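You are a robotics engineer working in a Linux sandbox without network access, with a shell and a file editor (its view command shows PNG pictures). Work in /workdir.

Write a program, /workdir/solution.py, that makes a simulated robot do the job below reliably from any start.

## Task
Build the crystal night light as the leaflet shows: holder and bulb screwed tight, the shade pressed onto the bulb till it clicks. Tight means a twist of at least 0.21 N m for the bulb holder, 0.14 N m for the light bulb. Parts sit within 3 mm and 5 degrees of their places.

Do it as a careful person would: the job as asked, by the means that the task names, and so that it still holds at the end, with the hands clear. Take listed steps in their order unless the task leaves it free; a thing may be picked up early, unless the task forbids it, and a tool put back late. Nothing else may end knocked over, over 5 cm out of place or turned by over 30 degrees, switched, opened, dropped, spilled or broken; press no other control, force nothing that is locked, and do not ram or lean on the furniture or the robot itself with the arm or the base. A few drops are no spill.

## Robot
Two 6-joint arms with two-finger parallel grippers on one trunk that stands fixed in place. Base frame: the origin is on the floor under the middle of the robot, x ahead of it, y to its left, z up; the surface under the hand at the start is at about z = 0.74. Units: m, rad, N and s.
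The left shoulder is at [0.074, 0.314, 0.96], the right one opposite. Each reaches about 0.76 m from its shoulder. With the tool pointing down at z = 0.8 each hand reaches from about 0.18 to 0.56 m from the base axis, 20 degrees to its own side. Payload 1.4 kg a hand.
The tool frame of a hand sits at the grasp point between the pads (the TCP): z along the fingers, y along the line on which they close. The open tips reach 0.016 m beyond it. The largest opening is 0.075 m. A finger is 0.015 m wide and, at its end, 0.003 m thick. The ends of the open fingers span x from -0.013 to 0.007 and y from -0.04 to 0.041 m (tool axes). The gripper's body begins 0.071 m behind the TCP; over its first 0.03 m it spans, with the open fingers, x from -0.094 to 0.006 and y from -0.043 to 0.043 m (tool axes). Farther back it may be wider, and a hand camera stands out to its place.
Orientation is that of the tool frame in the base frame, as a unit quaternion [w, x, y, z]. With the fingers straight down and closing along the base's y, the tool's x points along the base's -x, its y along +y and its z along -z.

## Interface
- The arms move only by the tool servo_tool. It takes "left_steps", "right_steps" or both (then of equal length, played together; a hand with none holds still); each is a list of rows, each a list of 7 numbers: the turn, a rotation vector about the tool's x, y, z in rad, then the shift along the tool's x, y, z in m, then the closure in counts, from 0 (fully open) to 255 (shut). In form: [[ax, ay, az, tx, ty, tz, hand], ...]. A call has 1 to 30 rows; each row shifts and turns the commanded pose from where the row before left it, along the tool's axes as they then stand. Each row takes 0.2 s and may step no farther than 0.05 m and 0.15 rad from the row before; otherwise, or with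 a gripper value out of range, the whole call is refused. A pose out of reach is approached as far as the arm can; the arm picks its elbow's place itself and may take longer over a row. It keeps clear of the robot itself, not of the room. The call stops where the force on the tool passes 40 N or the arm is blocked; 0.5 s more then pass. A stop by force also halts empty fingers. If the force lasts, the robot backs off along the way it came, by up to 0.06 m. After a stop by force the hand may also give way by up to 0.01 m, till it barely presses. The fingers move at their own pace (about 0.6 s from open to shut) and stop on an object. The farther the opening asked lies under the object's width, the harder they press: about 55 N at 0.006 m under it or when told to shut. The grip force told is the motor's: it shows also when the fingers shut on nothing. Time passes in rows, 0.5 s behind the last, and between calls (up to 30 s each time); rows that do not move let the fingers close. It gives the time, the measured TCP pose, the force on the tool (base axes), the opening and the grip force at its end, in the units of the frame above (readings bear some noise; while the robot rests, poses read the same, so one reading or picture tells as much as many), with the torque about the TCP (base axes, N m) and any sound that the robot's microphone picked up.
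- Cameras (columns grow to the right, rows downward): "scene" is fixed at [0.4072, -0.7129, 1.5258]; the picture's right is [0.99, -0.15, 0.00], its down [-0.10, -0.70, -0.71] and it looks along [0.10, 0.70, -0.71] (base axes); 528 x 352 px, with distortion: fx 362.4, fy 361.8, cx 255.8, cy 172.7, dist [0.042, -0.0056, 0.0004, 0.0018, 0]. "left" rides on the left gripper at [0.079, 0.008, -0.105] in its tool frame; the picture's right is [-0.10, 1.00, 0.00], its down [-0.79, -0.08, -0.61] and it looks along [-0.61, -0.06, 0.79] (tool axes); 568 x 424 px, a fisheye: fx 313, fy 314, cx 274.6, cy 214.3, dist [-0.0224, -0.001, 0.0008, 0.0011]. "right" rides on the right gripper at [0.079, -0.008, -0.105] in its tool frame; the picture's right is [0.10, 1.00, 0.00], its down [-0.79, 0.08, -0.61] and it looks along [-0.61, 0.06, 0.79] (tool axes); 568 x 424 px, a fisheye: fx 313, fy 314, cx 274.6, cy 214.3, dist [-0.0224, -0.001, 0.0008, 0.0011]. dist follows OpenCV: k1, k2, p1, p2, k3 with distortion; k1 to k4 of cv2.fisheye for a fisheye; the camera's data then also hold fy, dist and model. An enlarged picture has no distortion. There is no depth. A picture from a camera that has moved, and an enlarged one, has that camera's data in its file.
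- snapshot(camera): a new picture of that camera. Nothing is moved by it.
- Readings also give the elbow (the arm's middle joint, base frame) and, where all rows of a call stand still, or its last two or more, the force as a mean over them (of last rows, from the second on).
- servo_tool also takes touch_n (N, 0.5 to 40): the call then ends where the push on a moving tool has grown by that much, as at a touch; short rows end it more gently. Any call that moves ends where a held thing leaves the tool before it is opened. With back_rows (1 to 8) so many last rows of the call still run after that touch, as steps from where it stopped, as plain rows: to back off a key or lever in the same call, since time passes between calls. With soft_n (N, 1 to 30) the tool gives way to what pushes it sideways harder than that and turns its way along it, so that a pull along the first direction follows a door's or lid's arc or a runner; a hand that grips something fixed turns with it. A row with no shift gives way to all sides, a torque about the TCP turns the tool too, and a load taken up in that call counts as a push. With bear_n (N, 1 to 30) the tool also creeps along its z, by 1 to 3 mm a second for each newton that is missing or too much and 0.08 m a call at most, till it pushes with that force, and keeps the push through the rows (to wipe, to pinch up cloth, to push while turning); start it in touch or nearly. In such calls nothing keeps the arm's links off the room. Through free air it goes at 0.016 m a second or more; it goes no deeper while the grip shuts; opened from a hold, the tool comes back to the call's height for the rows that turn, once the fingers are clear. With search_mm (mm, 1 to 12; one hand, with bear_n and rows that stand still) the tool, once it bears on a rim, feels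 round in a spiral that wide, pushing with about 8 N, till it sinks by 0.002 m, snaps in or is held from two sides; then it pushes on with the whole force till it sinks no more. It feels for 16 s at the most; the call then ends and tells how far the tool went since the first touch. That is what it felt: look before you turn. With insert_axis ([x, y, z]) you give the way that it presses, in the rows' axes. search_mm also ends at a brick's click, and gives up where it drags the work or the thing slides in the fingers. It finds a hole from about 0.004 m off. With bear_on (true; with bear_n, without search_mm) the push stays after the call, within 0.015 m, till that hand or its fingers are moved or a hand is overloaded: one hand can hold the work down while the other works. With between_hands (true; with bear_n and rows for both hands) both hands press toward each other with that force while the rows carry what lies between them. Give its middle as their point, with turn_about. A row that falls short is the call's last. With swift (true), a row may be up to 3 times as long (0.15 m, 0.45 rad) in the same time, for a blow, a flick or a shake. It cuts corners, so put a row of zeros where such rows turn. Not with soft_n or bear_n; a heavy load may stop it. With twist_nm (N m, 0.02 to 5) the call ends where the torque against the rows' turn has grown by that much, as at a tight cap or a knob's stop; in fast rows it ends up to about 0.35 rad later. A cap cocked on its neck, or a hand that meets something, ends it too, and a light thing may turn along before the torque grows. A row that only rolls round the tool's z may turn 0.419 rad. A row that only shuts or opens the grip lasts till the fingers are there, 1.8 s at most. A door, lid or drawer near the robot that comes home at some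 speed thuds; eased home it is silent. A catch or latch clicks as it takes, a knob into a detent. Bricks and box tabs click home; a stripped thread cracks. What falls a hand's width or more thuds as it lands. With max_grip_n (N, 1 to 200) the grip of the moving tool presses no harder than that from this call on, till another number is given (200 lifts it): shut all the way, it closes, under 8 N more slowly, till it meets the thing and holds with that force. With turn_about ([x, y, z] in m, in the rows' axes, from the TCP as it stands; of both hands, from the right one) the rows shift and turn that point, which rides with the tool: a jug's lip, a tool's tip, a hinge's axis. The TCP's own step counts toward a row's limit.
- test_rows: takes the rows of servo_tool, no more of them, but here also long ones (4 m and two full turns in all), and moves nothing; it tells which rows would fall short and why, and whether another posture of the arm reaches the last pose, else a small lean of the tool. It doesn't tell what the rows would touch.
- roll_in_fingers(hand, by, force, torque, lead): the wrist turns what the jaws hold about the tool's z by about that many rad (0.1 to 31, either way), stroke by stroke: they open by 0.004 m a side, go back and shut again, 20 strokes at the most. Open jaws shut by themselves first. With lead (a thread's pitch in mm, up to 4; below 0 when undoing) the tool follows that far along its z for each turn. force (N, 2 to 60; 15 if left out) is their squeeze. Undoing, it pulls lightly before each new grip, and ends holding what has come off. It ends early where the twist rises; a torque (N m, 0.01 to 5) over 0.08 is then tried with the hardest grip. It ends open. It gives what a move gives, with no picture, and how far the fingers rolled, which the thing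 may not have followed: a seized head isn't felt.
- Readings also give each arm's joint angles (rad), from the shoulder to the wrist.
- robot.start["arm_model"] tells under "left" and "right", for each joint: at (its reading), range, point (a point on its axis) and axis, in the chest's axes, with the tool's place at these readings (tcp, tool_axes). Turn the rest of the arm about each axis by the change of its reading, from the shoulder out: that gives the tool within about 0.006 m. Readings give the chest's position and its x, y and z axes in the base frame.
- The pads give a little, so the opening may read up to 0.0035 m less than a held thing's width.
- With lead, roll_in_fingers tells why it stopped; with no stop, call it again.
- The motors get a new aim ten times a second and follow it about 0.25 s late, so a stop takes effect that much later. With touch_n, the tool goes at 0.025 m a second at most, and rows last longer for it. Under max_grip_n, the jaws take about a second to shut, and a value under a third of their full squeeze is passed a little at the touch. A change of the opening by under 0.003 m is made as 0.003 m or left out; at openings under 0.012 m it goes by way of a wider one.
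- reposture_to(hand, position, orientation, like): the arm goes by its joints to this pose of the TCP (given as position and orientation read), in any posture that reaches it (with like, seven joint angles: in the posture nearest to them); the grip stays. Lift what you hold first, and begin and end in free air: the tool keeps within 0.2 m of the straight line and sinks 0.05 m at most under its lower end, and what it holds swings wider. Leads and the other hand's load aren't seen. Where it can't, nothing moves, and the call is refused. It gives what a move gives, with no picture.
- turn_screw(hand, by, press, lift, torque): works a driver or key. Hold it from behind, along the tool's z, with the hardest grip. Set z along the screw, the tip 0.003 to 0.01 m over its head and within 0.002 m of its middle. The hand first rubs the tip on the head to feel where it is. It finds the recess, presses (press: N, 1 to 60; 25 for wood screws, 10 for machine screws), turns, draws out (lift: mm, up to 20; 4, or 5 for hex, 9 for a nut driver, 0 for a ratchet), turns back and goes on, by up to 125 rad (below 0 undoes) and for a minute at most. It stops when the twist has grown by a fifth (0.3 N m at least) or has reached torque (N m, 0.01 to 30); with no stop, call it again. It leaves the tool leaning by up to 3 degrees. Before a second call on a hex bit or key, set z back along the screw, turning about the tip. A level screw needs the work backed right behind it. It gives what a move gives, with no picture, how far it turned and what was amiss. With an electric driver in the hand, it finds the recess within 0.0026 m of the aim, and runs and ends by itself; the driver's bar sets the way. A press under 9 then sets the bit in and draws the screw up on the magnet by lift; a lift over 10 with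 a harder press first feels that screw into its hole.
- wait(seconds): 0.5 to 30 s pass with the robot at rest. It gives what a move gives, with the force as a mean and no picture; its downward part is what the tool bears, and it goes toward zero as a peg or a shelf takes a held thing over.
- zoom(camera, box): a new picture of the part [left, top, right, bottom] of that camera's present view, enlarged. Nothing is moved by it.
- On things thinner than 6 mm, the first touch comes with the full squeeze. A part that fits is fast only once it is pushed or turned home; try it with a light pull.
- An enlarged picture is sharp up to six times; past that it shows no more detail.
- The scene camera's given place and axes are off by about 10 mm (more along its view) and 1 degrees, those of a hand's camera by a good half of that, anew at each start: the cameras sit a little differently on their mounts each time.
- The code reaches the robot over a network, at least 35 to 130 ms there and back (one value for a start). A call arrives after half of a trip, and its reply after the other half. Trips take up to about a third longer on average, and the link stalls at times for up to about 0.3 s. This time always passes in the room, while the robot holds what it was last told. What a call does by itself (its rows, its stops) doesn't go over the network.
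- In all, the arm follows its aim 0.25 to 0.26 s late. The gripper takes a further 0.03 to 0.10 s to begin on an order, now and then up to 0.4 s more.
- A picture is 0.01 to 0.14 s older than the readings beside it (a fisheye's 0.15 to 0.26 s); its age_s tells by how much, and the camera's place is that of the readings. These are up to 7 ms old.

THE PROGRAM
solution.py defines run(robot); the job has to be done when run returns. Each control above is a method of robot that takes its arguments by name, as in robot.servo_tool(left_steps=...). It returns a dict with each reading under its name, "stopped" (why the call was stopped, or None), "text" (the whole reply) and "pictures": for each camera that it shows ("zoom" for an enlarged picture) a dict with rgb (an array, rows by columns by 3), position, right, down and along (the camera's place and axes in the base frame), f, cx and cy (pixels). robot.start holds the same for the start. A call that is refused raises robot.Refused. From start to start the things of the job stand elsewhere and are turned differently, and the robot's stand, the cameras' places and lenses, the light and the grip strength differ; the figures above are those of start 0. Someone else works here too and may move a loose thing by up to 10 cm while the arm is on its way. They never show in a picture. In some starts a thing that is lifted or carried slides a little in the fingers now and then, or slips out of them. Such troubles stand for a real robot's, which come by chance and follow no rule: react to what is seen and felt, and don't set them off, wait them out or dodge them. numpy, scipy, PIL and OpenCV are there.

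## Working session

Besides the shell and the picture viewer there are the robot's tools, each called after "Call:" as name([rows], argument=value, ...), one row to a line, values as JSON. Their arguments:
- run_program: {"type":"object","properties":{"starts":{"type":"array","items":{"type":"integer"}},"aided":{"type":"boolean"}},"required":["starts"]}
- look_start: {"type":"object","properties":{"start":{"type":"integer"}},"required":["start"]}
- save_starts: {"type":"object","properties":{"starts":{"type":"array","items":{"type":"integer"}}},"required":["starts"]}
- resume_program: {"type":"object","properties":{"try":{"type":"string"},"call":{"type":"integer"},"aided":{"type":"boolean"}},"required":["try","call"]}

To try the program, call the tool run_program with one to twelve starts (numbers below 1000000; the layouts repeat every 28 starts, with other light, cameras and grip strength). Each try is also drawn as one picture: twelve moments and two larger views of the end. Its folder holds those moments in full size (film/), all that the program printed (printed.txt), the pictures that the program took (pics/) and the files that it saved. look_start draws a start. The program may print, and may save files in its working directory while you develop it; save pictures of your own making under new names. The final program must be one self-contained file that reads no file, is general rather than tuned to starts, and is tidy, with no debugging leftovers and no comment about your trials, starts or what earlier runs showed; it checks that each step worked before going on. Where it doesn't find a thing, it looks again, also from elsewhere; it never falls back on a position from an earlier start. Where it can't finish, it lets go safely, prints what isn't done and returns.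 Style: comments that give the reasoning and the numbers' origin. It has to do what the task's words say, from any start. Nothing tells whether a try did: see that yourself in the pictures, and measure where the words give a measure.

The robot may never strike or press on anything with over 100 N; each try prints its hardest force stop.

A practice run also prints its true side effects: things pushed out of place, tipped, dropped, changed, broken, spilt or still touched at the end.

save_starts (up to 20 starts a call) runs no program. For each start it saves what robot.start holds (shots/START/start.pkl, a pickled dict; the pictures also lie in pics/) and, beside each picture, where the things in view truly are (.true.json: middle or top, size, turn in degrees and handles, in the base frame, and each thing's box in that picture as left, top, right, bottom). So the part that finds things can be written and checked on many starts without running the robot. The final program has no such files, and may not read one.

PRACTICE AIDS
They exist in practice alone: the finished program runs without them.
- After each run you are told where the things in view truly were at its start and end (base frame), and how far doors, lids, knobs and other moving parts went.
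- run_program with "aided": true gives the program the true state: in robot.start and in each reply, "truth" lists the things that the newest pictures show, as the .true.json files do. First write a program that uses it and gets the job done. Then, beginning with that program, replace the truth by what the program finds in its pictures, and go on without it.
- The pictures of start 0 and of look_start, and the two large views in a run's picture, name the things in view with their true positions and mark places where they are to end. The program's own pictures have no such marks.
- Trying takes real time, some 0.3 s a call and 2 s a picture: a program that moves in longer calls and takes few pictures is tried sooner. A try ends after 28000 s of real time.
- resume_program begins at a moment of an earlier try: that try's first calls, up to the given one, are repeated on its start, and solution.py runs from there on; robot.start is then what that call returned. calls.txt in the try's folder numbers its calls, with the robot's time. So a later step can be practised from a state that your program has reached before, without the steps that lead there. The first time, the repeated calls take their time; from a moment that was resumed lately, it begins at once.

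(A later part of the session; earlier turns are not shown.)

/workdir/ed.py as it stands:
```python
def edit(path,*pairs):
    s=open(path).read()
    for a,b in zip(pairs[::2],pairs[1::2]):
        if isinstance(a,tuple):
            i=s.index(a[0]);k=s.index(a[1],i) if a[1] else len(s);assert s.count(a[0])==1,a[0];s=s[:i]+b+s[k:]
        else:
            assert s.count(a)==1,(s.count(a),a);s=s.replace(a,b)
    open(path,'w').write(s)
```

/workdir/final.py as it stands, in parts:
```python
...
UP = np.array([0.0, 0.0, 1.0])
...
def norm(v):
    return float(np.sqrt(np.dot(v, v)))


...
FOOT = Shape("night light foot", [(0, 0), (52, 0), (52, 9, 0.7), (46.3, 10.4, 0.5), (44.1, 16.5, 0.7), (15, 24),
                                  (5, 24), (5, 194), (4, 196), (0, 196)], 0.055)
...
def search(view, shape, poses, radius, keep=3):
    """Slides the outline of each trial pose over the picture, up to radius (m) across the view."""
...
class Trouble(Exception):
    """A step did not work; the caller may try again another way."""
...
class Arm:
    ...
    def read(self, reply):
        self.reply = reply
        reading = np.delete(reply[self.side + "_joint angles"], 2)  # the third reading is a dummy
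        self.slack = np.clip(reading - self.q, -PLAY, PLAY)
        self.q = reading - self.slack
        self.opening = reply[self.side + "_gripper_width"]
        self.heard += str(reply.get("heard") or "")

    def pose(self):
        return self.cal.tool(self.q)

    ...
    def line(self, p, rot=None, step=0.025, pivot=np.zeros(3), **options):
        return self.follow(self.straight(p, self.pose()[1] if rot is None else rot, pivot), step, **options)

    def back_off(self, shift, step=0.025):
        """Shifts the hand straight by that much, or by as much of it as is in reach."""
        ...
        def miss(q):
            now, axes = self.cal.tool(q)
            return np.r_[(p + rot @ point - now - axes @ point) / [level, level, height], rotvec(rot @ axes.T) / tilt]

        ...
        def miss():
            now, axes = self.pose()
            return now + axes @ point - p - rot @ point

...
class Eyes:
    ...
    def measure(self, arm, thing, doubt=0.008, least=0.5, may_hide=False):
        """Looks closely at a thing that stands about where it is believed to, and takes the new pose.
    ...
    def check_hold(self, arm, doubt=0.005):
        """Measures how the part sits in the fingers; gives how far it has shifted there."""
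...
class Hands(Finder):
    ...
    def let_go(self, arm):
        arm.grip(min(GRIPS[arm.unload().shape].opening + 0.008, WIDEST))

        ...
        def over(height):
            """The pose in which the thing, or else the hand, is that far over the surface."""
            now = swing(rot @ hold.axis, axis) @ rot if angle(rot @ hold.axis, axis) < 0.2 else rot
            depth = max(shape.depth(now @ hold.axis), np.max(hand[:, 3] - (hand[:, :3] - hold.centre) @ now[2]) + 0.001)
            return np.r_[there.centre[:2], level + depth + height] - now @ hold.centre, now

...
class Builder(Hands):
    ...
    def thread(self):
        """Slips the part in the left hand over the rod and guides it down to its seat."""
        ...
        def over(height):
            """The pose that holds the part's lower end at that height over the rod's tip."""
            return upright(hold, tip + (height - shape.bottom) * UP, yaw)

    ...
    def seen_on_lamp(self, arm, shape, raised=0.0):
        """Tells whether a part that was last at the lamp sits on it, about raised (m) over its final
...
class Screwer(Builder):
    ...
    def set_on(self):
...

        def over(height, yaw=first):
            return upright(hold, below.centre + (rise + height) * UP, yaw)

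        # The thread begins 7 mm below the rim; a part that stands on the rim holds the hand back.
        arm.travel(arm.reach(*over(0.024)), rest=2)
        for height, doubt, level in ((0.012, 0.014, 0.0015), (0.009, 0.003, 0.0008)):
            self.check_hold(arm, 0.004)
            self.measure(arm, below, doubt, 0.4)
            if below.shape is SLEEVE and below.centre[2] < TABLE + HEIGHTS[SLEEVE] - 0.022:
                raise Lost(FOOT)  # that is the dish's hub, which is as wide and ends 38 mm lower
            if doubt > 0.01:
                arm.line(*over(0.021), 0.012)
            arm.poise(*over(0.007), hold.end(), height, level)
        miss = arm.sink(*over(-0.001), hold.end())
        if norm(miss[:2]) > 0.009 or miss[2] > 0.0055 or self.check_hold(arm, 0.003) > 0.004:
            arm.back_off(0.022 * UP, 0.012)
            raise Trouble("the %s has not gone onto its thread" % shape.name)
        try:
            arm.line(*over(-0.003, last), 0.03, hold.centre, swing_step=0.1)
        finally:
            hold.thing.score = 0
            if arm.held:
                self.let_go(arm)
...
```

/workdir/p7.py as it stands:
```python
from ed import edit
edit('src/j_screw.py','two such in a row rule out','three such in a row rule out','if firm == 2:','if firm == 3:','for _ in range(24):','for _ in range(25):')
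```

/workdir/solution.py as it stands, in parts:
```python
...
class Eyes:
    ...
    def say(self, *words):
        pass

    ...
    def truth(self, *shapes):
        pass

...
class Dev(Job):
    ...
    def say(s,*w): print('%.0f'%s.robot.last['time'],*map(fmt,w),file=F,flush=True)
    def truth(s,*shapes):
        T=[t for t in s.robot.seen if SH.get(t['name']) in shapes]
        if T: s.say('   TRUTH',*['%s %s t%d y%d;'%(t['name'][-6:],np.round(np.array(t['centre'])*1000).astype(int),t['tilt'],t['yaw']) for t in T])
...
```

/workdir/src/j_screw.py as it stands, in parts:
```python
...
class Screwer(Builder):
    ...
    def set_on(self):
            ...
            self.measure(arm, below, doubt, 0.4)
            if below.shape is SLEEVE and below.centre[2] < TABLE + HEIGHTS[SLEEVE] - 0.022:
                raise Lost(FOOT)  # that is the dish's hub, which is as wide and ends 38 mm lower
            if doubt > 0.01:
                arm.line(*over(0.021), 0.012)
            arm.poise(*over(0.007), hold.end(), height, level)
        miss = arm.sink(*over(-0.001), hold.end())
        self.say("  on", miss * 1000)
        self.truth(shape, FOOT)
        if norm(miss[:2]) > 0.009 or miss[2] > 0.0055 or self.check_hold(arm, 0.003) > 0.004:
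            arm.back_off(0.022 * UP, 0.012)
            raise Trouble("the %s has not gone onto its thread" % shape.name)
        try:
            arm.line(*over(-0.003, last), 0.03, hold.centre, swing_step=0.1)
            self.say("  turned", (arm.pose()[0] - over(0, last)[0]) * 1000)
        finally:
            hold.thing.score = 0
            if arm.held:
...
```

```bash
cd /workdir; for r in runs/061_*; do echo "$r: $(grep -h 'PRETEND ' $r/log.txt | cut -d' ' -f3-) | $(grep -h ' under' $r/log.txt | sed -E 's/^[0-9]+ +(#[0-9]+ )?//; s/ under.*//; s/ +/ /g' | cut -c1-40 | tr '\n' ';')"; grep -h "TROUBLE\|STOP\|HEARD" $r/log.txt | cut -c1-110 | sed 's/^/      /'; done; awk '$1>=440 || $1=="STOP" || $1=="HEARD"' runs/061_start407/log.txt | grep -v "margin" | cut -c1-140 | head -60
```

```text
runs/061_start400: large crystal ball | l ball 0.17/0.86;collar 0.80/0.94;l ball 0.79/0.90;s bead 0.83/0.96;l ball 0.76/0.94;p dish 0.81/0.95;
      231 TROUBLE the large crystal ball is not where it was
        STOP stopped in row 6 (right hand): the torque grew by the amount asked; the commanded pose is now the measu
        STOP stopped in row 14 (right hand): the torque grew by the amount asked; the commanded pose is now the meas
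        STOP stopped in row 5 (right hand): the torque grew by the amount asked; the commanded pose is now the measu
        STOP stopped in row 6 (right hand): the torque grew by the amount asked; the commanded pose is now the measu
        STOP stopped in row 5 (right hand): the torque grew by the amount asked; the commanded pose is now the measu
        STOP stopped in row 9 (right hand): the torque grew by the amount asked; the commanded pose is now the measu
        STOP stopped in row 5 (right hand): the torque grew by the amount asked; the commanded pose is now the measu
        STOP stopped in row 5 (right hand): the torque grew by the amount asked; the commanded pose is now the measu
        HEARD snap
runs/061_start401: candle sleeve | collar 0.80/0.93;l ball 0.79/0.90;s bead 0.83/0.85;l ball 0.67/0.94;p dish 0.77/0.97;
      306 TROUBLE the small crystal ball is not squarely between the fingers
      460 TROUBLE the night light foot is not where it was
        STOP stopped in row 5 (right hand): the torque grew by the amount asked; the commanded pose is now the measu
        STOP stopped in row 6 (right hand): the torque grew by the amount asked; the commanded pose is now the measu
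        STOP stopped in row 9 (right hand): the torque grew by the amount asked; the commanded pose is now the measu
        STOP stopped in row 5 (right hand): the torque grew by the amount asked; the commanded pose is now the measu
        STOP stopped in row 6 (right hand): the torque grew by the amount asked; the commanded pose is now the measu
        STOP stopped in row 6 (right hand): the torque grew by the amount asked; the commanded pose is now the measu
        HEARD snap
runs/061_start403: large crystal ball | l ball 0.15/0.87;collar 0.82/0.70;l ball 0.85/0.88;s bead 0.89/0.87;l ball 0.82/0.86;p dish 0.79/0.98;
      192 TROUBLE the large crystal ball is not where it was
      348 TROUBLE the brass bead is not where it was
        STOP stopped in row 6 (right hand): the torque grew by the amount asked; the commanded pose is now the measu
        STOP stopped in row 5 (right hand): the torque grew by the amount asked; the commanded pose is now the measu
        STOP stopped in row 5 (right hand): the torque grew by the amount asked; the commanded pose is now the measu
        STOP stopped in row 5 (right hand): the torque grew by the amount asked; the commanded pose is now the measu
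        STOP stopped in row 6 (right hand): the torque grew by the amount asked; the commanded pose is now the measu
        STOP stopped in row 5 (right hand): the torque grew by the amount asked; the commanded pose is now the measu
        STOP stopped in row 5 (right hand): the held thing left the tool; the commanded pose is now the measured one
      1110 TROUBLE the small lampshade is not where it was
        HEARD snap
runs/061_start404: candle sleeve | collar 0.85/0.92;l ball 0.89/0.91;s bead 0.91/0.89;l ball 0.79/0.92;p dish 0.80/0.95;
      537 TROUBLE the night light foot is not where it was
        STOP stopped in row 11 (right hand): the torque grew by the amount asked; the commanded pose is now the meas
        STOP stopped in row 6 (right hand): the torque grew by the amount asked; the commanded pose is now the measu
        STOP stopped in row 5 (right hand): the torque grew by the amount asked; the commanded pose is now the measu
        STOP stopped in row 21 (right hand): the torque grew by the amount asked; the commanded pose is now the meas
        STOP stopped in row 5 (right hand): the torque grew by the amount asked; the commanded pose is now the measu
        STOP stopped in row 5 (right hand): the torque grew by the amount asked; the commanded pose is now the measu
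        STOP stopped in row 5 (right hand): the torque grew by the amount asked; the commanded pose is now the measu
        HEARD snap
runs/061_start405: large crystal ball | l ball 0.38/0.83;collar 0.83/0.97;l ball 0.75/0.90;s bead 0.76/1.00;l ball 0.73/1.00;p dish 0.81/0.98;
      227 TROUBLE the large crystal ball is not where it was
      269 TROUBLE the large crystal ball is not where it was
        STOP stopped in row 14 (right hand): the torque grew by the amount asked; the commanded pose is now the meas
        STOP stopped in row 6 (right hand): the torque grew by the amount asked; the commanded pose is now the measu
        STOP stopped in row 10 (right hand): the torque grew by the amount asked; the commanded pose is now the meas
        STOP stopped in row 6 (right hand): the torque grew by the amount asked; the commanded pose is now the measu
        STOP stopped in row 5 (right hand): the torque grew by the amount asked; the commanded pose is now the measu
        STOP stopped in row 5 (right hand): the torque grew by the amount asked; the commanded pose is now the measu
        STOP stopped in row 6 (right hand): the torque grew by the amount asked; the commanded pose is now the measu
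        HEARD snap
runs/061_start406: candle sleeve | collar 0.79/0.67;l ball 0.77/0.89;s bead 0.81/0.97;l ball 0.74/0.97;p dish 0.78/0.98;
      450 TROUBLE the night light foot is not where it was
        STOP stopped in row 5 (right hand): the torque grew by the amount asked; the commanded pose is now the measu
        STOP stopped in row 5 (right hand): the torque grew by the amount asked; the commanded pose is now the measu
        STOP stopped in row 5 (right hand): the torque grew by the amount asked; the commanded pose is now the measu
        STOP stopped in row 21 (right hand): the torque grew by the amount asked; the commanded pose is now the meas
        STOP stopped in row 5 (right hand): the torque grew by the amount asked; the commanded pose is now the measu
        STOP stopped in row 6 (right hand): the torque grew by the amount asked; the commanded pose is now the measu
        STOP stopped in row 5 (right hand): the torque grew by the amount asked; the commanded pose is now the measu
        HEARD snap
runs/061_start407: candle sleeve | collar 0.83/0.98;l ball 0.76/1.00;s bead 0.91/0.86;l ball 0.79/0.86;
        HEARD thud, thud
      497 TROUBLE the bulb holder is not where it was
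      537 TROUBLE there is no way to take the bulb holder
      544 TROUBLE there is no way to take the bulb holder
      551 TROUBLE there is no way to take the bulb holder
      558 TROUBLE there is no way to take the bulb holder
      564 TROUBLE there is no way to take the bulb holder
      571 TROUBLE there is no way to take the bulb holder
runs/061_start408: candle sleeve | collar 0.82/1.00;l ball 0.79/0.96;s bead 0.85/1.00;l ball 0.89/0.86;p dish 0.80/0.95;
        STOP stopped in row 6 (left hand): the held thing left the tool; the commanded pose is now the measured one
      382 TROUBLE the drip dish is not where it was
      537 TROUBLE the night light foot is not where it was
        STOP ["right hand out of reach, approached as far as the arm can:row 1 (row 1: the arm can't take that pose 
        STOP stopped in row 5 (right hand): the torque grew by the amount asked; the commanded pose is now the measu
        STOP stopped in row 6 (right hand): the torque grew by the amount asked; the commanded pose is now the measu
        STOP stopped in row 6 (right hand): the torque grew by the amount asked; the commanded pose is now the measu
        STOP ["right hand out of reach, approached as far as the arm can:row 1 (row 1: the arm would meet the robot'
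        STOP stopped in row 7 (right hand): the torque grew by the amount asked; the commanded pose is now the measu
        STOP stopped in row 5 (right hand): the torque grew by the amount asked; the commanded pose is now the measu
        STOP stopped in row 5 (right hand): the torque grew by the amount asked; the commanded pose is now the measu
        HEARD snap
runs/061_start409: candle sleeve | collar 0.81/0.95;l ball 0.86/0.90;s bead 0.79/1.00;l ball 0.72/1.00;p dish 0.80/0.96;
      279 TROUBLE the brass bead is not where it was
      526 TROUBLE the night light foot is not where it was
        STOP stopped in row 24 (right hand): the torque grew by the amount asked; the commanded pose is now the meas
        STOP stopped in row 10 (right hand): the torque grew by the amount asked; the commanded pose is now the meas
        STOP stopped in row 5 (right hand): the torque grew by the amount asked; the commanded pose is now the measu
        STOP stopped in row 5 (right hand): the torque grew by the amount asked; the commanded pose is now the measu
        STOP stopped in row 9 (right hand): the torque grew by the amount asked; the commanded pose is now the measu
        STOP stopped in row 5 (right hand): the torque grew by the amount asked; the commanded pose is now the measu
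        STOP stopped in row 5 (right hand): the torque grew by the amount asked; the commanded pose is now the measu
        HEARD snap
runs/061_start410: candle sleeve | collar 0.77/0.69;l ball 0.78/0.81;s bead 0.88/0.76;l ball 0.70/0.99;p dish 0.72/0.93;
      441 TROUBLE the night light foot is not where it was
        STOP stopped in row 21 (right hand): the torque grew by the amount asked; the commanded pose is now the meas
        STOP stopped in row 5 (right hand): the torque grew by the amount asked; the commanded pose is now the measu
        STOP stopped in row 5 (right hand): the torque grew by the amount asked; the commanded pose is now the measu
        STOP stopped in row 6 (right hand): the torque grew by the amount asked; the commanded pose is now the measu
        STOP stopped in row 7 (right hand): the torque grew by the amount asked; the commanded pose is now the measu
        STOP stopped in row 5 (right hand): the torque grew by the amount asked; the commanded pose is now the measu
        STOP stopped in row 5 (right hand): the torque grew by the amount asked; the commanded pose is now the measu
        HEARD snap
runs/061_start411: candle sleeve | collar 0.88/0.62;l ball 0.79/0.96;s bead 0.92/0.73;l ball 0.86/0.86;p dish 0.78/1.00;
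        HEARD thud
      447 TROUBLE the bulb holder is not where it was
      514 TROUBLE the night light foot is not where it was
        HEARD thud, thud
      705 TROUBLE the bulb holder is not where it was
        STOP stopped in row 10 (right hand): the torque grew by the amount asked; the commanded pose is now the meas
        STOP stopped in row 5 (right hand): the torque grew by the amount asked; the commanded pose is now the measu
        STOP stopped in row 5 (right hand): the torque grew by the amount asked; the commanded pose is now the measu
        STOP stopped in row 20 (right hand): the torque grew by the amount asked; the commanded pose is now the meas
        STOP stopped in row 5 (right hand): the torque grew by the amount asked; the commanded pose is now the measu
        STOP stopped in row 5 (right hand): the torque grew by the amount asked; the commanded pose is now the measu
        STOP stopped in row 5 (right hand): the torque grew by the amount asked; the commanded pose is now the measu
        HEARD snap
runs/061_start431: candle sleeve | collar 0.82/0.76;l ball 0.86/0.90;s bead 0.88/0.91;l ball 0.78/0.97;p dish 0.79/0.97;
      388 TROUBLE the night light foot is not where it was
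        STOP stopped in row 6 (right hand): the torque grew by the amount asked; the commanded pose is now the measu
        STOP stopped in row 5 (right hand): the torque grew by the amount asked; the commanded pose is now the measu
        STOP stopped in row 5 (right hand): the torque grew by the amount asked; the commanded pose is now the measu
        STOP stopped in row 16 (right hand): the torque grew by the amount asked; the commanded pose is now the meas
        STOP stopped in row 5 (right hand): the torque grew by the amount asked; the commanded pose is now the measu
        STOP stopped in row 5 (right hand): the torque grew by the amount asked; the commanded pose is now the measu
        STOP stopped in row 5 (right hand): the torque grew by the amount asked; the commanded pose is now the measu
        HEARD snap
440 gripped 0.0293 14.5
443 #115 holder 0.92/0.92 hold [-0.1  0.1  1.4] 0.4421 [0.6 0.1 9.7] 90.19 0.3533
443 set_on 90.19 71.15 1.147
452 #116 holder 0.90/0.92 hold [-0.   0.   0.1] 0.04082 [0.6 0.1 9.8] 90.16 0.3867
452 #117 sleeve 0.40/0.68 measure [13.  -6.6 -4. ] 0.5608
457 #118 holder 0.91/0.92 hold [ 0. -0. -0.] 0.01345 [0.6 0.1 9.7] 90.17 0.3743
457 #119 sleeve 0.50/0.70 measure [-0.7  5.6  1.6] 0.3864
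466   on [3.6 1.3 5.5]
466    TRUTH t foot [396 -48 838] t0 y64; holder [404 -58 955] t1 y-91;
466 #120 holder 0.89/0.92 hold [-0.1  0.  -0. ] 0.06133 [0.6 0.1 9.7] 90.12 0.3448
470   turned [-0.8  8.5  4.7]
  HEARD thud, thud
473    TRUTH t foot [396 -48 838] t0 y64; holder [ 652 -253  755] t90 y-163;
473 #121 holder 0.35/0.95 on lamp [-11.9  -8.3 -14.3] 0.018
473 #122 sleeve 0.77/0.60 on lamp [17.4 15.3 -4.8] 0.025
473 #123 holder 0.22/0.80 on lamp [ 7.5 -2.   1.1] 0.005
477 #124 holder 0.15/0.95 on lamp [11.7 -2.3 -4.3] 0.018
477 #125 sleeve 0.32/0.97 on lamp [ 1. 18.  6.] 0.025
477 #126 p dish 0.74/0.67 on lamp [-18.3   9.7   5.1] 0.025
477 #127 holder 0.10/1.00 on lamp [ 2.7 -5.2 -1.9] 0.005
480 #128 holder 0.26/0.94 on lamp [ 12.7  -5.9 -20.5] 0.018
480 #129 sleeve 0.32/0.80 on lamp [ 21.1 -10.1 -20.3] 0.025
480 #130 p dish 0.76/0.59 on lamp [-18.8   9.5   6.6] 0.025
480 #131 holder 0.28/1.00 on lamp [ 5.7 -3.6 -9.6] 0.005
485 #132 holder 0.11/1.00 on lamp [ -4.7 -24.3   8.9] 0.018
485 #133 sleeve 0.36/0.76 on lamp [-18.1   7.9 -30.9] 0.025
485 #134 p dish 0.73/0.87 on lamp [-17.9   8.7   4.9] 0.025
485 #135 holder 0.10/0.99 on lamp [ 6.8 -2.1 -4.7] 0.005
489 #136 holder 0.22/1.00 on lamp [25.3  0.4  3.4] 0.018
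489 #137 sleeve 0.28/0.94 on lamp [-2.   0.2 10. ] 0.025
489 #138 p dish 0.74/0.43 on lamp [-17.1   9.4   6.1] 0.025
489 #139 holder 0.16/1.00 on lamp [-11.7   0.1   6.9] 0.005
494 #140 holder 0.16/1.00 on lamp [-11.7   2.6 -19.2] 0.018
494 #141 sleeve 0.23/0.70 on lamp [ -8.6  -0.  -30.1] 0.025
494 #142 p dish 0.74/0.85 on lamp [-22.8   6.9   4.8] 0.025
494 #143 holder 0.11/1.00 on lamp [-6.9 -2.1  6.9] 0.005
497 #144 holder 0.10/1.00 on lamp [-27.1 -12.7   3.2] 0.018
497 #145 sleeve 0.30/0.97 on lamp [-21.4   8.7 -15.5] 0.025
497 #146 p dish 0.76/0.63 on lamp [-20.8   9.5   5.3] 0.025
497 #147 holder 0.08/1.00 on lamp [-4.9  4.3 -1.4] 0.005
497 TROUBLE the bulb holder is not where it was
497 #148 holder 0.11/1.00 on lamp [-20.8 -12.2  -1.8] 0.018
497 #149 sleeve 0.31/1.00 on lamp [-20.7   9.3 -16. ] 0.025
497 #150 p dish 0.77/0.63 on lamp [-20.9   9.4   5.4] 0.025
497 #151 holder 0.08/1.00 on lamp [-10.7  -0.7   4.9] 0.005
502 #152 holder 0.16/1.00 on lamp [21.3  4.4 -4.6] 0.018
502 #153 sleeve 0.24/0.64 on lamp [  1.9   3.3 -27. ] 0.025
502 #154 p dish 0.75/0.54 on lamp [-18.1   8.5   6. ] 0.025
502 #155 holder 0.12/1.00 on lamp [ -3.4 -10.1   4.2] 0.005
506 #156 holder 0.26/0.94 on lamp [ 14.6  -6.2 -20.9] 0.018
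506 #157 sleeve 0.32/0.80 on lamp [ 21.2 -10.3 -19.8] 0.025
506 #158 p dish 0.76/0.57 on lamp [-18.9   9.5   6.6] 0.025
506 #159 holder 0.29/1.00 on lamp [-2.8 -3.1 -5.5] 0.005
511 #160 holder 0.13/1.00 on lamp [-8.5  2.3  0.8] 0.018
511 #161 sleeve 0.38/0.76 on lamp [-17.5  12.9 -34. ] 0.025
511 #162 p dish 0.67/0.76 on lamp [-17.9   8.7   4.7] 0.025
511 #163 holder 0.10/0.98 on lamp [ 6.8 -2.3 -5.2] 0.005
514 #164 holder 0.21/1.00 on lamp [23.1 -1.   4.2] 0.018
514 #165 sleeve 0.27/0.95 on lamp [-2.7 -0.4 10.5] 0.025
514 #166 p dish 0.73/0.40 on lamp [-17.3   9.2   6.2] 0.025
```

```bash
cd /workdir && grep -A14 "set_on" runs/061_start411/log.txt | grep -v "on lamp" | cut -c1-130 | head -48; echo; for k in sleeve holder; do echo $k; grep -h -A4 "set_on" runs/05[2-8]_*/log.txt runs/06[01]*/log.txt | grep "$k.*measure" | sed -E 's/.* ([0-9.]+)\/([0-9.]+) measure.*/\1 \2/' | sort -n | head -22 | tr '\n' ';'; echo; done
```

```text
406 set_on 90.93 80.62 10.62
412 #111 holder 0.90/0.96 hold [-0.   0.1 -0. ] 0.179 [ 2.7 -0.   6.3] 90.93 0.4443
412 #112 sleeve 0.40/0.79 measure [-8.  -6.7  4.4] 2.409
416 #113 holder 0.89/0.96 hold [-0.   0.   0.1] 0.04069 [ 2.7 -0.   6.4] 90.9 0.4266
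416 #114 sleeve 0.42/0.72 measure [-0.3 -5.3  1.9] 1.786
421   on [-0.9 -0.8 -2.4]
421    TRUTH t foot [350   9 838] t0 y47; holder [337 -18 953] t3 y-90;
421 #115 holder 0.89/0.96 hold [0. 0. 0.] 0.01412 [ 2.7 -0.   6.4] 90.91 0.4362
424   turned [-0.6  2.4 -0.9]
  HEARD thud
427    TRUTH t foot [350   9 838] t0 y47; holder [330 -59 755] t90 y-164;
--
507 set_on 79.39 80.28 10.28
514 #166 holder 0.91/0.94 hold [ 0. -0.  0.] 0.06501 [ 7.2  0.1 11.1] 79.44 -0.8602
514 #167 sleeve 0.33/0.76 measure [10.3 -8.7  6.9] 3.673
514 TROUBLE the night light foot is not where it was
514 LOCATE night light foot
528 #170 t foot 0.66/0.73 comb [345.8   6.8 738.1]
528 #171 t foot 0.74/0.59 new [345.8   6.8 738.2] 1.957 -1.807 0.6594 0.6
528    TRUTH t foot [350   9 838] t0 y47;
--
652 set_on 90.97 80.69 10.69
658 #220 holder 0.90/0.96 hold [ 0. -0. -0.] 0.05765 [ 1.  -0.1  3.3] 91.02 0.4748
658 #221 sleeve 0.96/0.64 measure [ 5.  14.5 -2.5] 1.186
663 #222 holder 0.90/0.96 hold [-0.  0.  0.] 0.006731 [ 1.  -0.1  3.3] 91.01 0.47
663 #223 sleeve 0.96/0.73 measure [-1.3  1.6 -0.4] 0.7028
678   on [0.5 1.7 4.5]
678    TRUTH t foot [350  10 838] t0 y47; holder [349  11 953] t1 y74;
678 #224 holder 0.87/0.96 hold [ 0.  0. -0.] 0.0638 [ 1.  -0.   3.3] 91.07 0.4432
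682   turned [-2.2  8.6  5.5]
  HEARD thud, thud
684    TRUTH t foot [350   9 838] t0 y47; holder [571 242 755] t90 y-62;
--
813 set_on 78.74 81.83 11.83
819 #292 holder 0.92/0.95 hold [ 0.1 -0.  -0.1] 0.133 [ 0.6 -0.   4.7] 78.72 0.03559
819 #293 sleeve 0.93/0.77 measure [-3.6 -1.4  4.3] 0.5807
823 #294 holder 0.91/0.95 hold [-0. -0.  0.] 0.01319 [ 0.6 -0.   4.7] 78.72 0.04863
823 #295 sleeve 0.95/0.73 measure [ 0.  -0.1 -1.3] 1.087
826   on [-0.  -0.4  1. ]
826    TRUTH t foot [349   9 838] t0 y47; holder [349   9 948] t0 y-35;
826 #296 holder 0.87/0.96 hold [ 0.2  0.  -0. ] 1.282 [ 0.8 -0.   4.7] 77.44 0.05577
830   turned [-1.5  3.2  0.9]
832    TRUTH t foot [347   8 838] t0 y44; holder [347   8 948] t0 y-104;
843 #298 p dish 0.76/0.63 measure [ 14.7 -15.1 -15.3] 1.048
846 #299 p dish 0.85/0.70 measure [-1.  -1.4  0.2] 0.3164
852 steady [-0.  -0.  -1.7] -29.72
853 steadied 0.0659
--

sleeve
0.25 0.87;0.32 1.00;0.33 0.76;0.34 0.75;0.35 0.68;0.39 0.99;0.39 1.00;0.40 0.68;0.40 0.79;0.42 0.72;0.49 0.63;0.50 0.70;0.56 0.60;0.67 0.66;0.69 0.79;0.70 0.53;0.70 0.60;0.70 0.66;0.71 0.89;0.72 0.54;0.73 0.81;0.74 0.38;
holder
0.66 0.65;0.67 0.72;0.67 0.78;0.67 0.88;0.68 0.74;0.68 0.75;0.68 0.84;0.68 0.90;0.69 0.78;0.69 1.00;0.69 1.00;0.70 0.90;0.70 0.97;0.70 1.00;0.70 1.00;0.71 0.74;0.72 0.69;0.72 0.78;0.72 1.00;0.72 1.00;0.73 0.73;0.73 0.75;
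```

```bash
cd /workdir && for x in "403 348" "405 269" "409 279"; do set -- $x; echo == $1; grep -B5 -A3 "^$2 TROUBLE" runs/061_start$1/log.txt | cut -c1-140; done
```

```text
== 403
342 #110 s bead 0.37/1.00 inspect [ 15.7  -0.1 -22.1] 39.3 140.6
342 === grasp brass bead left  1.34 (35, np.int64(4)) 35
342    TRUTH s bead [475 494 746] t0 y150;
342 opening 0.032
348 #111 s bead 0.07/1.00 measure [-5.6 10.6 17.4] 12.17
348 TROUBLE the brass bead is not where it was
348 LOCATE brass bead
359 #114 s bead 0.22/1.00 comb [402.7 395.5 728.2]
359 #115 s bead 0.17/1.00 comb [300.1 414.6 842.8]
== 405
256 #85 l ball 0.09/0.99 comb [357.1 127.5 726.7]
262 #86 l ball 0.35/1.00 new [434.6 383.  795.3] 3.244 30.89 0.4883 0.6
262 #87 l ball 0.85/1.00 new [449.5 388.2 772.5] 3.387 3.438 0.8479 0.56
262    TRUTH l ball [454 389 769] t0 y-50;
269 #90 l ball 0.12/1.00 inspect [-14.5  -0.1  18.7] 0.8616 2.574
269 TROUBLE the large crystal ball is not where it was
269 LOCATE large crystal ball
271 #91 l ball 0.82/1.00 new [449.6 454.1 771.5] 1.167 2.802 0.8289 0.56
271    TRUTH l ball [453 454 769] t0 y-51;
== 409
251 at grasp [0.4 0.6 0.5]
254 gripped 0.0227 15.3
255 #69 s bead 0.88/0.91 hold [-0.2  0.   0.5] 2.552 [ 1.3  0.  13.4] -27.26 1.033
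260 #70 s bead 0.88/0.91 hold [-0.1  0.   0.1] 0.4325 [ 1.2  0.  13.5] -27.69 1.029
279 #72 s bead 0.10/1.00 inspect [  3.  -16.2  25.6] 41.33 40.95
279 TROUBLE the brass bead is not where it was
279 LOCATE brass bead
284 #73 s bead 0.85/1.00 new [468.3 372.  741. ] 1.004 -4.65 0.8522 0.56
284 #74 s bead 0.25/1.00 new [406.9 225.4 753.8] 93.28 -5.902 0.4396 0.8787
```

```bash
cd /workdir && cat > t100.py <<'E'
import glob,re,numpy as np
rows=[]
num=lambda s:[float(x) for x in re.findall(r'-?\d+\.?\d*',s)]
for f in sorted(glob.glob('runs/04[5-9]_*/log.txt')+glob.glob('runs/05*/log.txt')+glob.glob('runs/06*/log.txt')):
    L=open(f).read().split('\n')
    for i,l in enumerate(L):
        if ' set_on ' in l:
            r=dict(run=f[5:-8],lean=float(l.split()[2]),sc=[])
            for m in L[i+1:i+16]:
                if ' set_on ' in m or 'on lamp' in m: break
                if ' hold ' in m: r['part']=m.split()[3] if m.split()[2]=='t' else m.split()[2]
                if 'measure' in m: r['sc'].append(float(re.search(r'([\d.]+)/',m)[1]))
                if '   on [' in m: r['on']=num(m.split('on')[1])
                if 'turned' in m: r['turned']=num(m.split('turned')[1])
                if 'TRUTH' in m:
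                    t=re.findall(r'(foot|holder|bulb) \[([^\]]*)\] t(\d+)',m);d={a:(num(b),int(c)) for a,b,c in t}
                    k=[a for a in d if a!='foot']
                    if k and 'foot' in d: r['t2' if 'turned' in r else 't1']=(round(np.hypot(*(np.array(d[k[0]][0])-d['foot'][0])[:2])),d[k[0]][0][2],d[k[0]][1])
                if 'TROUBLE' in m: r['trouble']=m.split('TROUBLE')[1][-22:];break
            if 'on' in r: rows.append(r)
for part in ('holder','bulb'):
    R=sorted([r for r in rows if r['part']==part],key=lambda r:-r['on'][2]);print(part,len(R),'median on z',np.median([r['on'][2] for r in R]))
    for r in R[:22]: print(' ',r['run'],'%.0f'%r['lean'],r['sc'],r['on'],r.get('t1'),r.get('turned'),r.get('t2'),r.get('trouble',''))
E
python3 t100.py
```

```text
Traceback (most recent call last):
  File "/workdir/t100.py", line 12, in <module>
    if 'measure' in m: r['sc'].append(float(re.search(r'([\d.]+)/',m)[1]))
                                            ~~~~~~~~~~~~~~~~~~~~~~~~~^^^
TypeError: 'NoneType' object is not subscriptable
```

```bash
cd /workdir && sed -i "s/if 'measure' in m:/if ' measure [' in m:/" t100.py && python3 t100.py
```

```text
holder 101 median on z 1.0
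  060_start431 70 [0.72, 0.56] [7.0, 9.5, 36.8] (4, 949.0, 2) None None t gone onto its thread
  060_start431 71 [0.7, 0.7] [7.9, 5.9, 36.1] (2, 948.0, 1) None None t gone onto its thread
  057_start81 81 [0.91, 0.92] [2.1, 2.7, 6.8] (2, 954.0, 1) None None t gone onto its thread
  057_start81 81 [0.91, 0.92] [0.3, 3.4, 5.8] (1, 954.0, 1) None None t gone onto its thread
  058_start410 70 [0.8, 0.82] [0.0, 4.7, 5.8] (3, 954.0, 1) None None t gone onto its thread
  061_start407 90 [0.4, 0.5] [3.6, 1.3, 5.5] (13, 955.0, 1) [-0.8, 8.5, 4.7] (328, 755.0, 90) 
  047_start182 70 [0.8, 0.85] [2.4, 2.7, 4.8] (2, 953.0, 5) [-0.2, -0.9, -0.6] (0, 948.0, 0) 
  060_start427 70 [0.8, 0.74] [0.2, 3.5, 4.5] (3, 952.0, 7) [1.7, -0.5, 0.0] (0, 948.0, 0) 
  061_start411 91 [0.96, 0.96] [0.5, 1.7, 4.5] (1, 953.0, 1) [-2.2, 8.6, 5.5] (321, 755.0, 90) 
  058_start416 45 [0.77, 0.8] [0.2, 1.1, 4.3] (3, 953.0, 5) [-0.7, -1.7, 0.8] (0, 948.0, 0) 
  061_start410 35 [0.69, 0.8] [-0.7, 1.6, 4.1] (2, 953.0, 4) [-1.2, -0.3, -1.3] (0, 947.0, 0) 
  061_start405 68 [0.77, 0.73] [1.3, 2.7, 3.7] (5, 953.0, 10) [1.5, -0.6, -0.7] (0, 948.0, 0) 
  061_start408 39 [0.76, 0.78] [-1.4, 1.5, 3.7] (3, 953.0, 6) [-0.1, -1.6, -2.0] (0, 948.0, 0) 
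  060_start424 76 [0.91, 0.93] [1.8, 2.3, 3.2] (3, 952.0, 6) [0.3, 1.5, -2.5] (0, 948.0, 0) 
  056_start51 70 [0.8, 0.79] [-0.0, 2.5, 2.9] (4, 952.0, 8) [1.7, -1.3, -1.7] (0, 948.0, 0) 
  056_start52 44 [0.83, 0.76] [1.1, 3.5, 2.5] (6, 950.0, 20) [3.6, -2.1, 0.0] (0, 948.0, 0) 
  060_start421 84 [0.9, 0.91] [0.5, -0.3, 2.4] (0, 948.0, 0) [-0.5, -0.1, -0.1] (0, 948.0, 0) 
  061_start404 75 [0.86, 0.91] [0.1, -0.1, 2.2] (1, 948.0, 0) [-1.0, 0.8, 0.3] (0, 948.0, 0) 
  052_start196 74 [0.75, 0.89] [-0.3, 0.2, 1.9] (1, 949.0, 2) [0.4, 0.1, 0.1] (0, 947.0, 0) 
  052_start197 84 [0.94, 0.92] [-0.3, 0.4, 1.9] (1, 948.0, 0) [-1.3, -0.1, -0.5] (0, 948.0, 0) 
  058_start406 69 [0.85, 0.86] [-0.9, -0.4, 1.9] (1, 950.0, 2) [0.4, -3.6, -1.4] (0, 948.0, 0) 
  053_start203 76 [0.82, 0.91] [-0.0, -0.4, 1.8] (1, 948.0, 0) [1.4, -1.9, -1.2] (0, 948.0, 0) 
bulb 80 median on z 2.0
  053_start212 78 [0.73, 0.82] [2.1, 5.8, 6.8] (7, 996.0, 3) None None t gone onto its thread
  057_start404 61 [0.81, 0.78] [1.8, 2.4, 3.4] (2, 989.0, 1) [0.4, -0.8, 1.6] (0, 988.0, 0) 
  058_start408 79 [0.81, 0.76] [0.5, 2.2, 3.3] (1, 989.0, 1) [1.4, -1.5, 1.2] (0, 988.0, 0) 
  047_start153 43 [0.82, 0.85] [0.5, 0.7, 3.2] (3, 989.0, 4) [0.9, -2.0, 0.2] (0, 988.0, 0) 
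  053_start206 55 [0.81, 0.8] [1.0, 1.1, 3.1] (1, 989.0, 1) [-0.2, -0.9, 0.8] (0, 988.0, 0) 
  053_start200 56 [0.83, 0.83] [1.0, 0.8, 3.0] (2, 989.0, 4) [2.1, -2.0, 1.3] (0, 988.0, 0) 
  053_start212 64 [0.82, 0.76] [0.3, 2.1, 3.0] (2, 989.0, 5) [2.0, -1.4, 0.2] (0, 988.0, 0) 
  056_start51 55 [0.8, 0.79] [-0.1, 0.1, 2.9] (1, 989.0, 0) [-0.0, -2.8, 0.5] (0, 988.0, 0) 
  058_start412 55 [0.68, 0.81] [0.4, 0.4, 2.8] (0, 988.0, 0) [-0.0, -0.5, 0.8] (0, 988.0, 0) 
  047_start187 62 [0.79, 0.78] [0.1, 0.9, 2.7] (2, 989.0, 4) [0.1, 0.2, 1.9] (0, 988.0, 0) 
  052_start196 40 [0.78, 0.8] [0.0, 1.0, 2.7] (1, 989.0, 0) [-0.8, 0.1, 2.1] (0, 988.0, 0) 
  053_start224 50 [0.8, 0.79] [0.3, 0.1, 2.7] (1, 989.0, 0) [-0.4, 0.0, 0.9] (0, 988.0, 0) 
  055_start53 55 [0.8, 0.83] [0.5, 0.5, 2.7] (1, 989.0, 0) [0.5, 0.1, 1.0] (0, 988.0, 0) 
  053_start204 73 [0.73, 0.74] [0.7, 1.8, 2.6] (2, 989.0, 1) [0.7, 0.2, -0.2] (0, 988.0, 0) 
  056_start48 56 [0.75, 0.77] [1.5, 1.2, 2.6] (1, 989.0, 0) [1.2, 0.6, 1.2] (0, 988.0, 0) 
  057_start22 55 [0.78, 0.75] [0.3, 0.8, 2.6] (1, 989.0, 1) [1.2, -1.5, -0.5] (0, 988.0, 0) 
  061_start404 54 [0.79, 0.79] [0.3, 0.8, 2.6] (1, 989.0, 0) [1.5, -1.1, 2.6] (0, 988.0, 0) 
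  057_start401 57 [0.67, 0.83] [0.2, 0.4, 2.5] (0, 989.0, 0) [0.5, -1.3, 1.2] (0, 988.0, 0) 
  061_start405 63 [0.66, 0.68] [-0.7, 2.2, 2.5] (3, 990.0, 7) [1.8, -1.4, -0.3] (0, 988.0, 0) 
  061_start411 60 [0.82, 0.83] [2.2, 0.7, 2.5] (2, 989.0, 1) [1.6, -0.5, 1.1] (0, 988.0, 0) 
  057_start109 56 [0.8, 0.82] [-0.3, 0.2, 2.4] (1, 989.0, 1) [-1.3, -0.1, 1.4] (0, 988.0, 0) 
  058_start411 60 [0.82, 0.82] [0.9, 0.9, 2.4] (1, 989.0, 1) [2.8, 0.3, 3.0] (0, 988.0, 0) 
```

```bash
cd /workdir && cat >> t100.py <<'E'
print()
for part in ('holder','bulb'):
    R=sorted([r for r in rows if r['part']==part and 'turned' in r],key=lambda r:-r['turned'][2])
    print(part,[(r['turned'][2],round(np.hypot(*r['turned'][:2]),1),int(r['t2'][1]) if 't2' in r else None) for r in R[:12]])
    print(' lateral',sorted([round(np.hypot(*r['turned'][:2]),1) for r in R])[-8:])
    print(' true z after',sorted([int(r['t2'][1]) for r in R if 't2' in r])[-8:], 'low scores',sorted(min(r['sc']) for r in R if r.get('t2',(9,))[0]<2)[:8])
E
python3 t100.py | tail -6
```

```text
holder [(5.5, np.float64(8.9), 755), (4.7, np.float64(8.5), 755), (0.9, np.float64(3.5), 948), (0.8, np.float64(1.8), 948), (0.7, np.float64(0.7), 947), (0.6, np.float64(1.2), 947), (0.5, np.float64(1.4), 947), (0.5, np.float64(0.6), 947), (0.5, np.float64(0.6), 947), (0.4, np.float64(1.1), 948), (0.4, np.float64(2.9), 948), (0.3, np.float64(0.7), 948)]
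 lateral [np.float64(4.9), np.float64(5.1), np.float64(5.5), np.float64(6.3), np.float64(7.2), np.float64(8.5), np.float64(8.9), np.float64(10.1)]
 true z after [948, 948, 948, 948, 948, 948, 948, 948] low scores [0.66, 0.67, 0.69, 0.7, 0.71, 0.73, 0.74, 0.75]
bulb [(3.0, np.float64(2.8), 988), (2.6, np.float64(1.9), 988), (2.5, np.float64(2.1), 988), (2.4, np.float64(1.1), 988), (2.1, np.float64(0.8), 988), (2.0, np.float64(2.2), 988), (1.9, np.float64(0.2), 988), (1.7, np.float64(0.7), 988), (1.6, np.float64(0.6), 988), (1.6, np.float64(1.6), 988), (1.6, np.float64(1.0), 988), (1.6, np.float64(0.9), 988)]
 lateral [np.float64(2.8), np.float64(2.8), np.float64(2.9), np.float64(3.1), np.float64(3.2), np.float64(3.3), np.float64(3.9), np.float64(6.3)]
 true z after [988, 988, 988, 988, 988, 988, 988, 988] low scores [0.63, 0.66, 0.67, 0.67, 0.67, 0.68, 0.68, 0.68]
```

```bash
cd /workdir && cat > /tmp/p.py <<'E'
from ed import edit
edit('src/j_screw.py',
'''            self.measure(arm, below, doubt, 0.4)
            if below.shape''','''            self.measure(arm, below, doubt, 0.55)
            if below.shape''',
('''        if norm(miss[:2]) > 0.009 or miss[2] > 0.0055''','''        self.truth(shape, FOOT)
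        if not self.seen_on_lamp(arm, shape, thread.travel)'''),
'''        on = norm(miss[:2]) < 0.009 and miss[2] < 0.0055 and self.check_hold(arm, 0.003) < 0.004
        try:
            if on:
                arm.line(*over(-0.003, last), 0.03, hold.centre, swing_step=0.1)
                self.say("  turned", (arm.pose()[0] - over(0, last)[0]) * 1000)
                # A part that hangs on the rim's chamfer drops in as it turns, or else would fall when let go.
                on = arm.pose()[0][2] - over(0, last)[0][2] < 0.6 * thread.travel
        finally:
            if on:
                hold.thing.score = 0
                if arm.held:
                    self.let_go(arm)
                    arm.back_off(0.03 * UP)
        if not on:
            arm.back_off(0.022 * UP, 0.012)
            raise Trouble("the %s has not gone onto its thread" % shape.name)
''')
E
PYTHONPATH=. python3 /tmp/p.py && sed -n '/def set_on/,/def screw(/p' src/j_screw.py | tail -38 && python3 fin.py final.py && awk 'length>125' final.py && cp final.py solution.py && cp final.py old/final_ctx17a.py && cp -r src old/src_ctx17a && diff old/final_ctx16c.py final.py | head -150
```

```text
        def over(height, yaw=first):
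            return upright(hold, below.centre + (rise + height) * UP, yaw)

        # The thread begins 7 mm below the rim; a part that stands on the rim holds the hand back.
        arm.travel(arm.reach(*over(0.024)), rest=2)
        for height, doubt, level in ((0.012, 0.014, 0.0015), (0.009, 0.003, 0.0008)):
            self.check_hold(arm, 0.004)
            self.measure(arm, below, doubt, 0.55)
            if below.shape is SLEEVE and below.centre[2] < TABLE + HEIGHTS[SLEEVE] - 0.022:
                raise Lost(FOOT)  # that is the dish's hub, which is as wide and ends 38 mm lower
            if doubt > 0.01:
                arm.line(*over(0.021), 0.012)
            arm.poise(*over(0.007), hold.end(), height, level)
        miss = arm.sink(*over(-0.001), hold.end())
        self.say("  on", miss * 1000)
        self.truth(shape, FOOT)
        on = norm(miss[:2]) < 0.009 and miss[2] < 0.0055 and self.check_hold(arm, 0.003) < 0.004
        try:
            if on:
                arm.line(*over(-0.003, last), 0.03, hold.centre, swing_step=0.1)
                self.say("  turned", (arm.pose()[0] - over(0, last)[0]) * 1000)
                # A part that hangs on the rim's chamfer drops in as it turns, or else would fall when let go.
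                on = arm.pose()[0][2] - over(0, last)[0][2] < 0.6 * thread.travel
        finally:
            if on:
                hold.thing.score = 0
                if arm.held:
                    self.let_go(arm)
                    arm.back_off(0.03 * UP)
        if not on:
            arm.back_off(0.022 * UP, 0.012)
            raise Trouble("the %s has not gone onto its thread" % shape.name)
        self.truth(shape, FOOT)
        if not self.seen_on_lamp(arm, shape, thread.travel):
            raise Lost(shape)

    def screw(self, thing):
unused in outline axis
unused in outline eye
undefined set() leftovers []
2733 lines; longest 125
2156c2156
<         seat = HEIGHTS[shape] + gap - ROD_TOP + shape.bottom
---
>         seat, last, keep = HEIGHTS[shape] + gap - ROD_TOP + shape.bottom, self.lamp[-1], False
2167c2167,2173
<                 arm.line(*over(seat + 0.018), 0.012, rest=0)
---
>                 arm.line(*over(seat + 0.018), 0.012)
>             keep = last is not FOOT and self.is_gone(arm, last, tip + (HEIGHTS[last] - ROD_TOP) * UP)
>             if keep:  # someone has taken the last part off again, and that has to go on first
>                 self.doubt_last()
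>                 arm.grip(0, GRIPS[shape].force)
>                 arm.line(*over(0.025), 0.008)
>                 raise Lost(last)
2170,2173c2176,2180
<             arm.held = None
<             hold.thing.centre, hold.thing.axis, hold.thing.score = tip + (HEIGHTS[shape] - ROD_TOP) * UP, UP, 0
<             arm.grip(GRIPS[shape].opening)
<             arm.back_off(0.012 * UP - (shape.radius + 0.022) * unit(flat(arm.pose()[1][:, 2])))
---
>             if not keep:
>                 arm.held = None
>                 hold.thing.centre, hold.thing.axis, hold.thing.score = tip + (HEIGHTS[shape] - ROD_TOP) * UP, UP, 0
>                 arm.grip(GRIPS[shape].opening)
>                 arm.back_off(0.012 * UP - (shape.radius + 0.022) * unit(flat(arm.pose()[1][:, 2])))
2176a2184,2196
>     def is_gone(self, arm, shape, place):
>         """Whether a part's place on the rod is in view, and the part isn't there."""
>         if not arm.sees(place):
>             return False
>         view = self.close_up(arm, shape, place, 0.013)
>         fit = self.match(view, shape, place, [UP], 0.013, 0.03)
>         return fit.shown > 0.35 and fit.score < 0.5  # a part fits with 0.7 or more, the bare rod with about 0.3
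> 
>     def doubt_last(self):
>         """No longer counts the last loose part to the lamp, till it is seen there again."""
>         if self.lamp[-1] in STACK:
>             self.room.things[self.lamp.pop()].score = 0
> 
2224c2244
<         """Puts the next part on the rod."""
---
>         """Puts that part on the rod, and first any that belongs under it and has been taken off again."""
2227,2230c2247,2248
<         if self.knows(shape) or not self.seen_on_lamp(self.left, shape):
<             if not self.left.held:
<                 self.place_foot()
<             self.fetch(self.left, shape, lambda hold: self.way_down(hold)[0])
---
>             self.doubt_last()  # the lamp may have seemed lost because that part is missing
>         for part in STACK[len(self.lamp) - 1:STACK.index(shape) + 1]:
2232c2250,2255
<             self.thread()
---
>             if self.knows(part) or not self.seen_on_lamp(self.left, part):
>                 if not self.left.held:
>                     self.place_foot()
>                 self.fetch(self.left, part, lambda hold: self.way_down(hold)[0])
>                 self.right.park()
>                 self.thread()
2337c2360,2362
<             self.measure(arm, below, doubt, 0.4)
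---
>             self.measure(arm, below, doubt, 0.55)
>             if below.shape is SLEEVE and below.centre[2] < TABLE + HEIGHTS[SLEEVE] - 0.022:
>                 raise Lost(FOOT)  # that is the dish's hub, which is as wide and ends 38 mm lower
2342,2344c2367
<         if norm(miss[:2]) > 0.009 or miss[2] > 0.0055 or self.check_hold(arm, 0.003) > 0.004:
<             arm.back_off(0.022 * UP, 0.012)
<             raise Trouble("the %s has not gone onto its thread" % shape.name)
---
>         on = norm(miss[:2]) < 0.009 and miss[2] < 0.0055 and self.check_hold(arm, 0.003) < 0.004
2346c2369,2372
<             arm.line(*over(-0.003, last), 0.03, hold.centre, swing_step=0.1)
---
>             if on:
>                 arm.line(*over(-0.003, last), 0.03, hold.centre, swing_step=0.1)
>                 # A part that hangs on the rim's chamfer drops in as it turns, or else would fall when let go.
>                 on = arm.pose()[0][2] - over(0, last)[0][2] < 0.6 * thread.travel
2348,2351c2374,2381
<             hold.thing.score = 0
<             if arm.held:
<                 self.let_go(arm)
<                 arm.back_off(0.03 * UP)
---
>             if on:
>                 hold.thing.score = 0
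>                 if arm.held:
>                     self.let_go(arm)
>                     arm.back_off(0.03 * UP)
>         if not on:
>             arm.back_off(0.022 * UP, 0.012)
>             raise Trouble("the %s has not gone onto its thread" % shape.name)
2432,2433c2462
<         if not self.knows(FOOT):
<             self.locate(FOOT)
---
>         self.stack(SLEEVE)  # nothing to do, unless the lamp has been moved or has lost its last part
```

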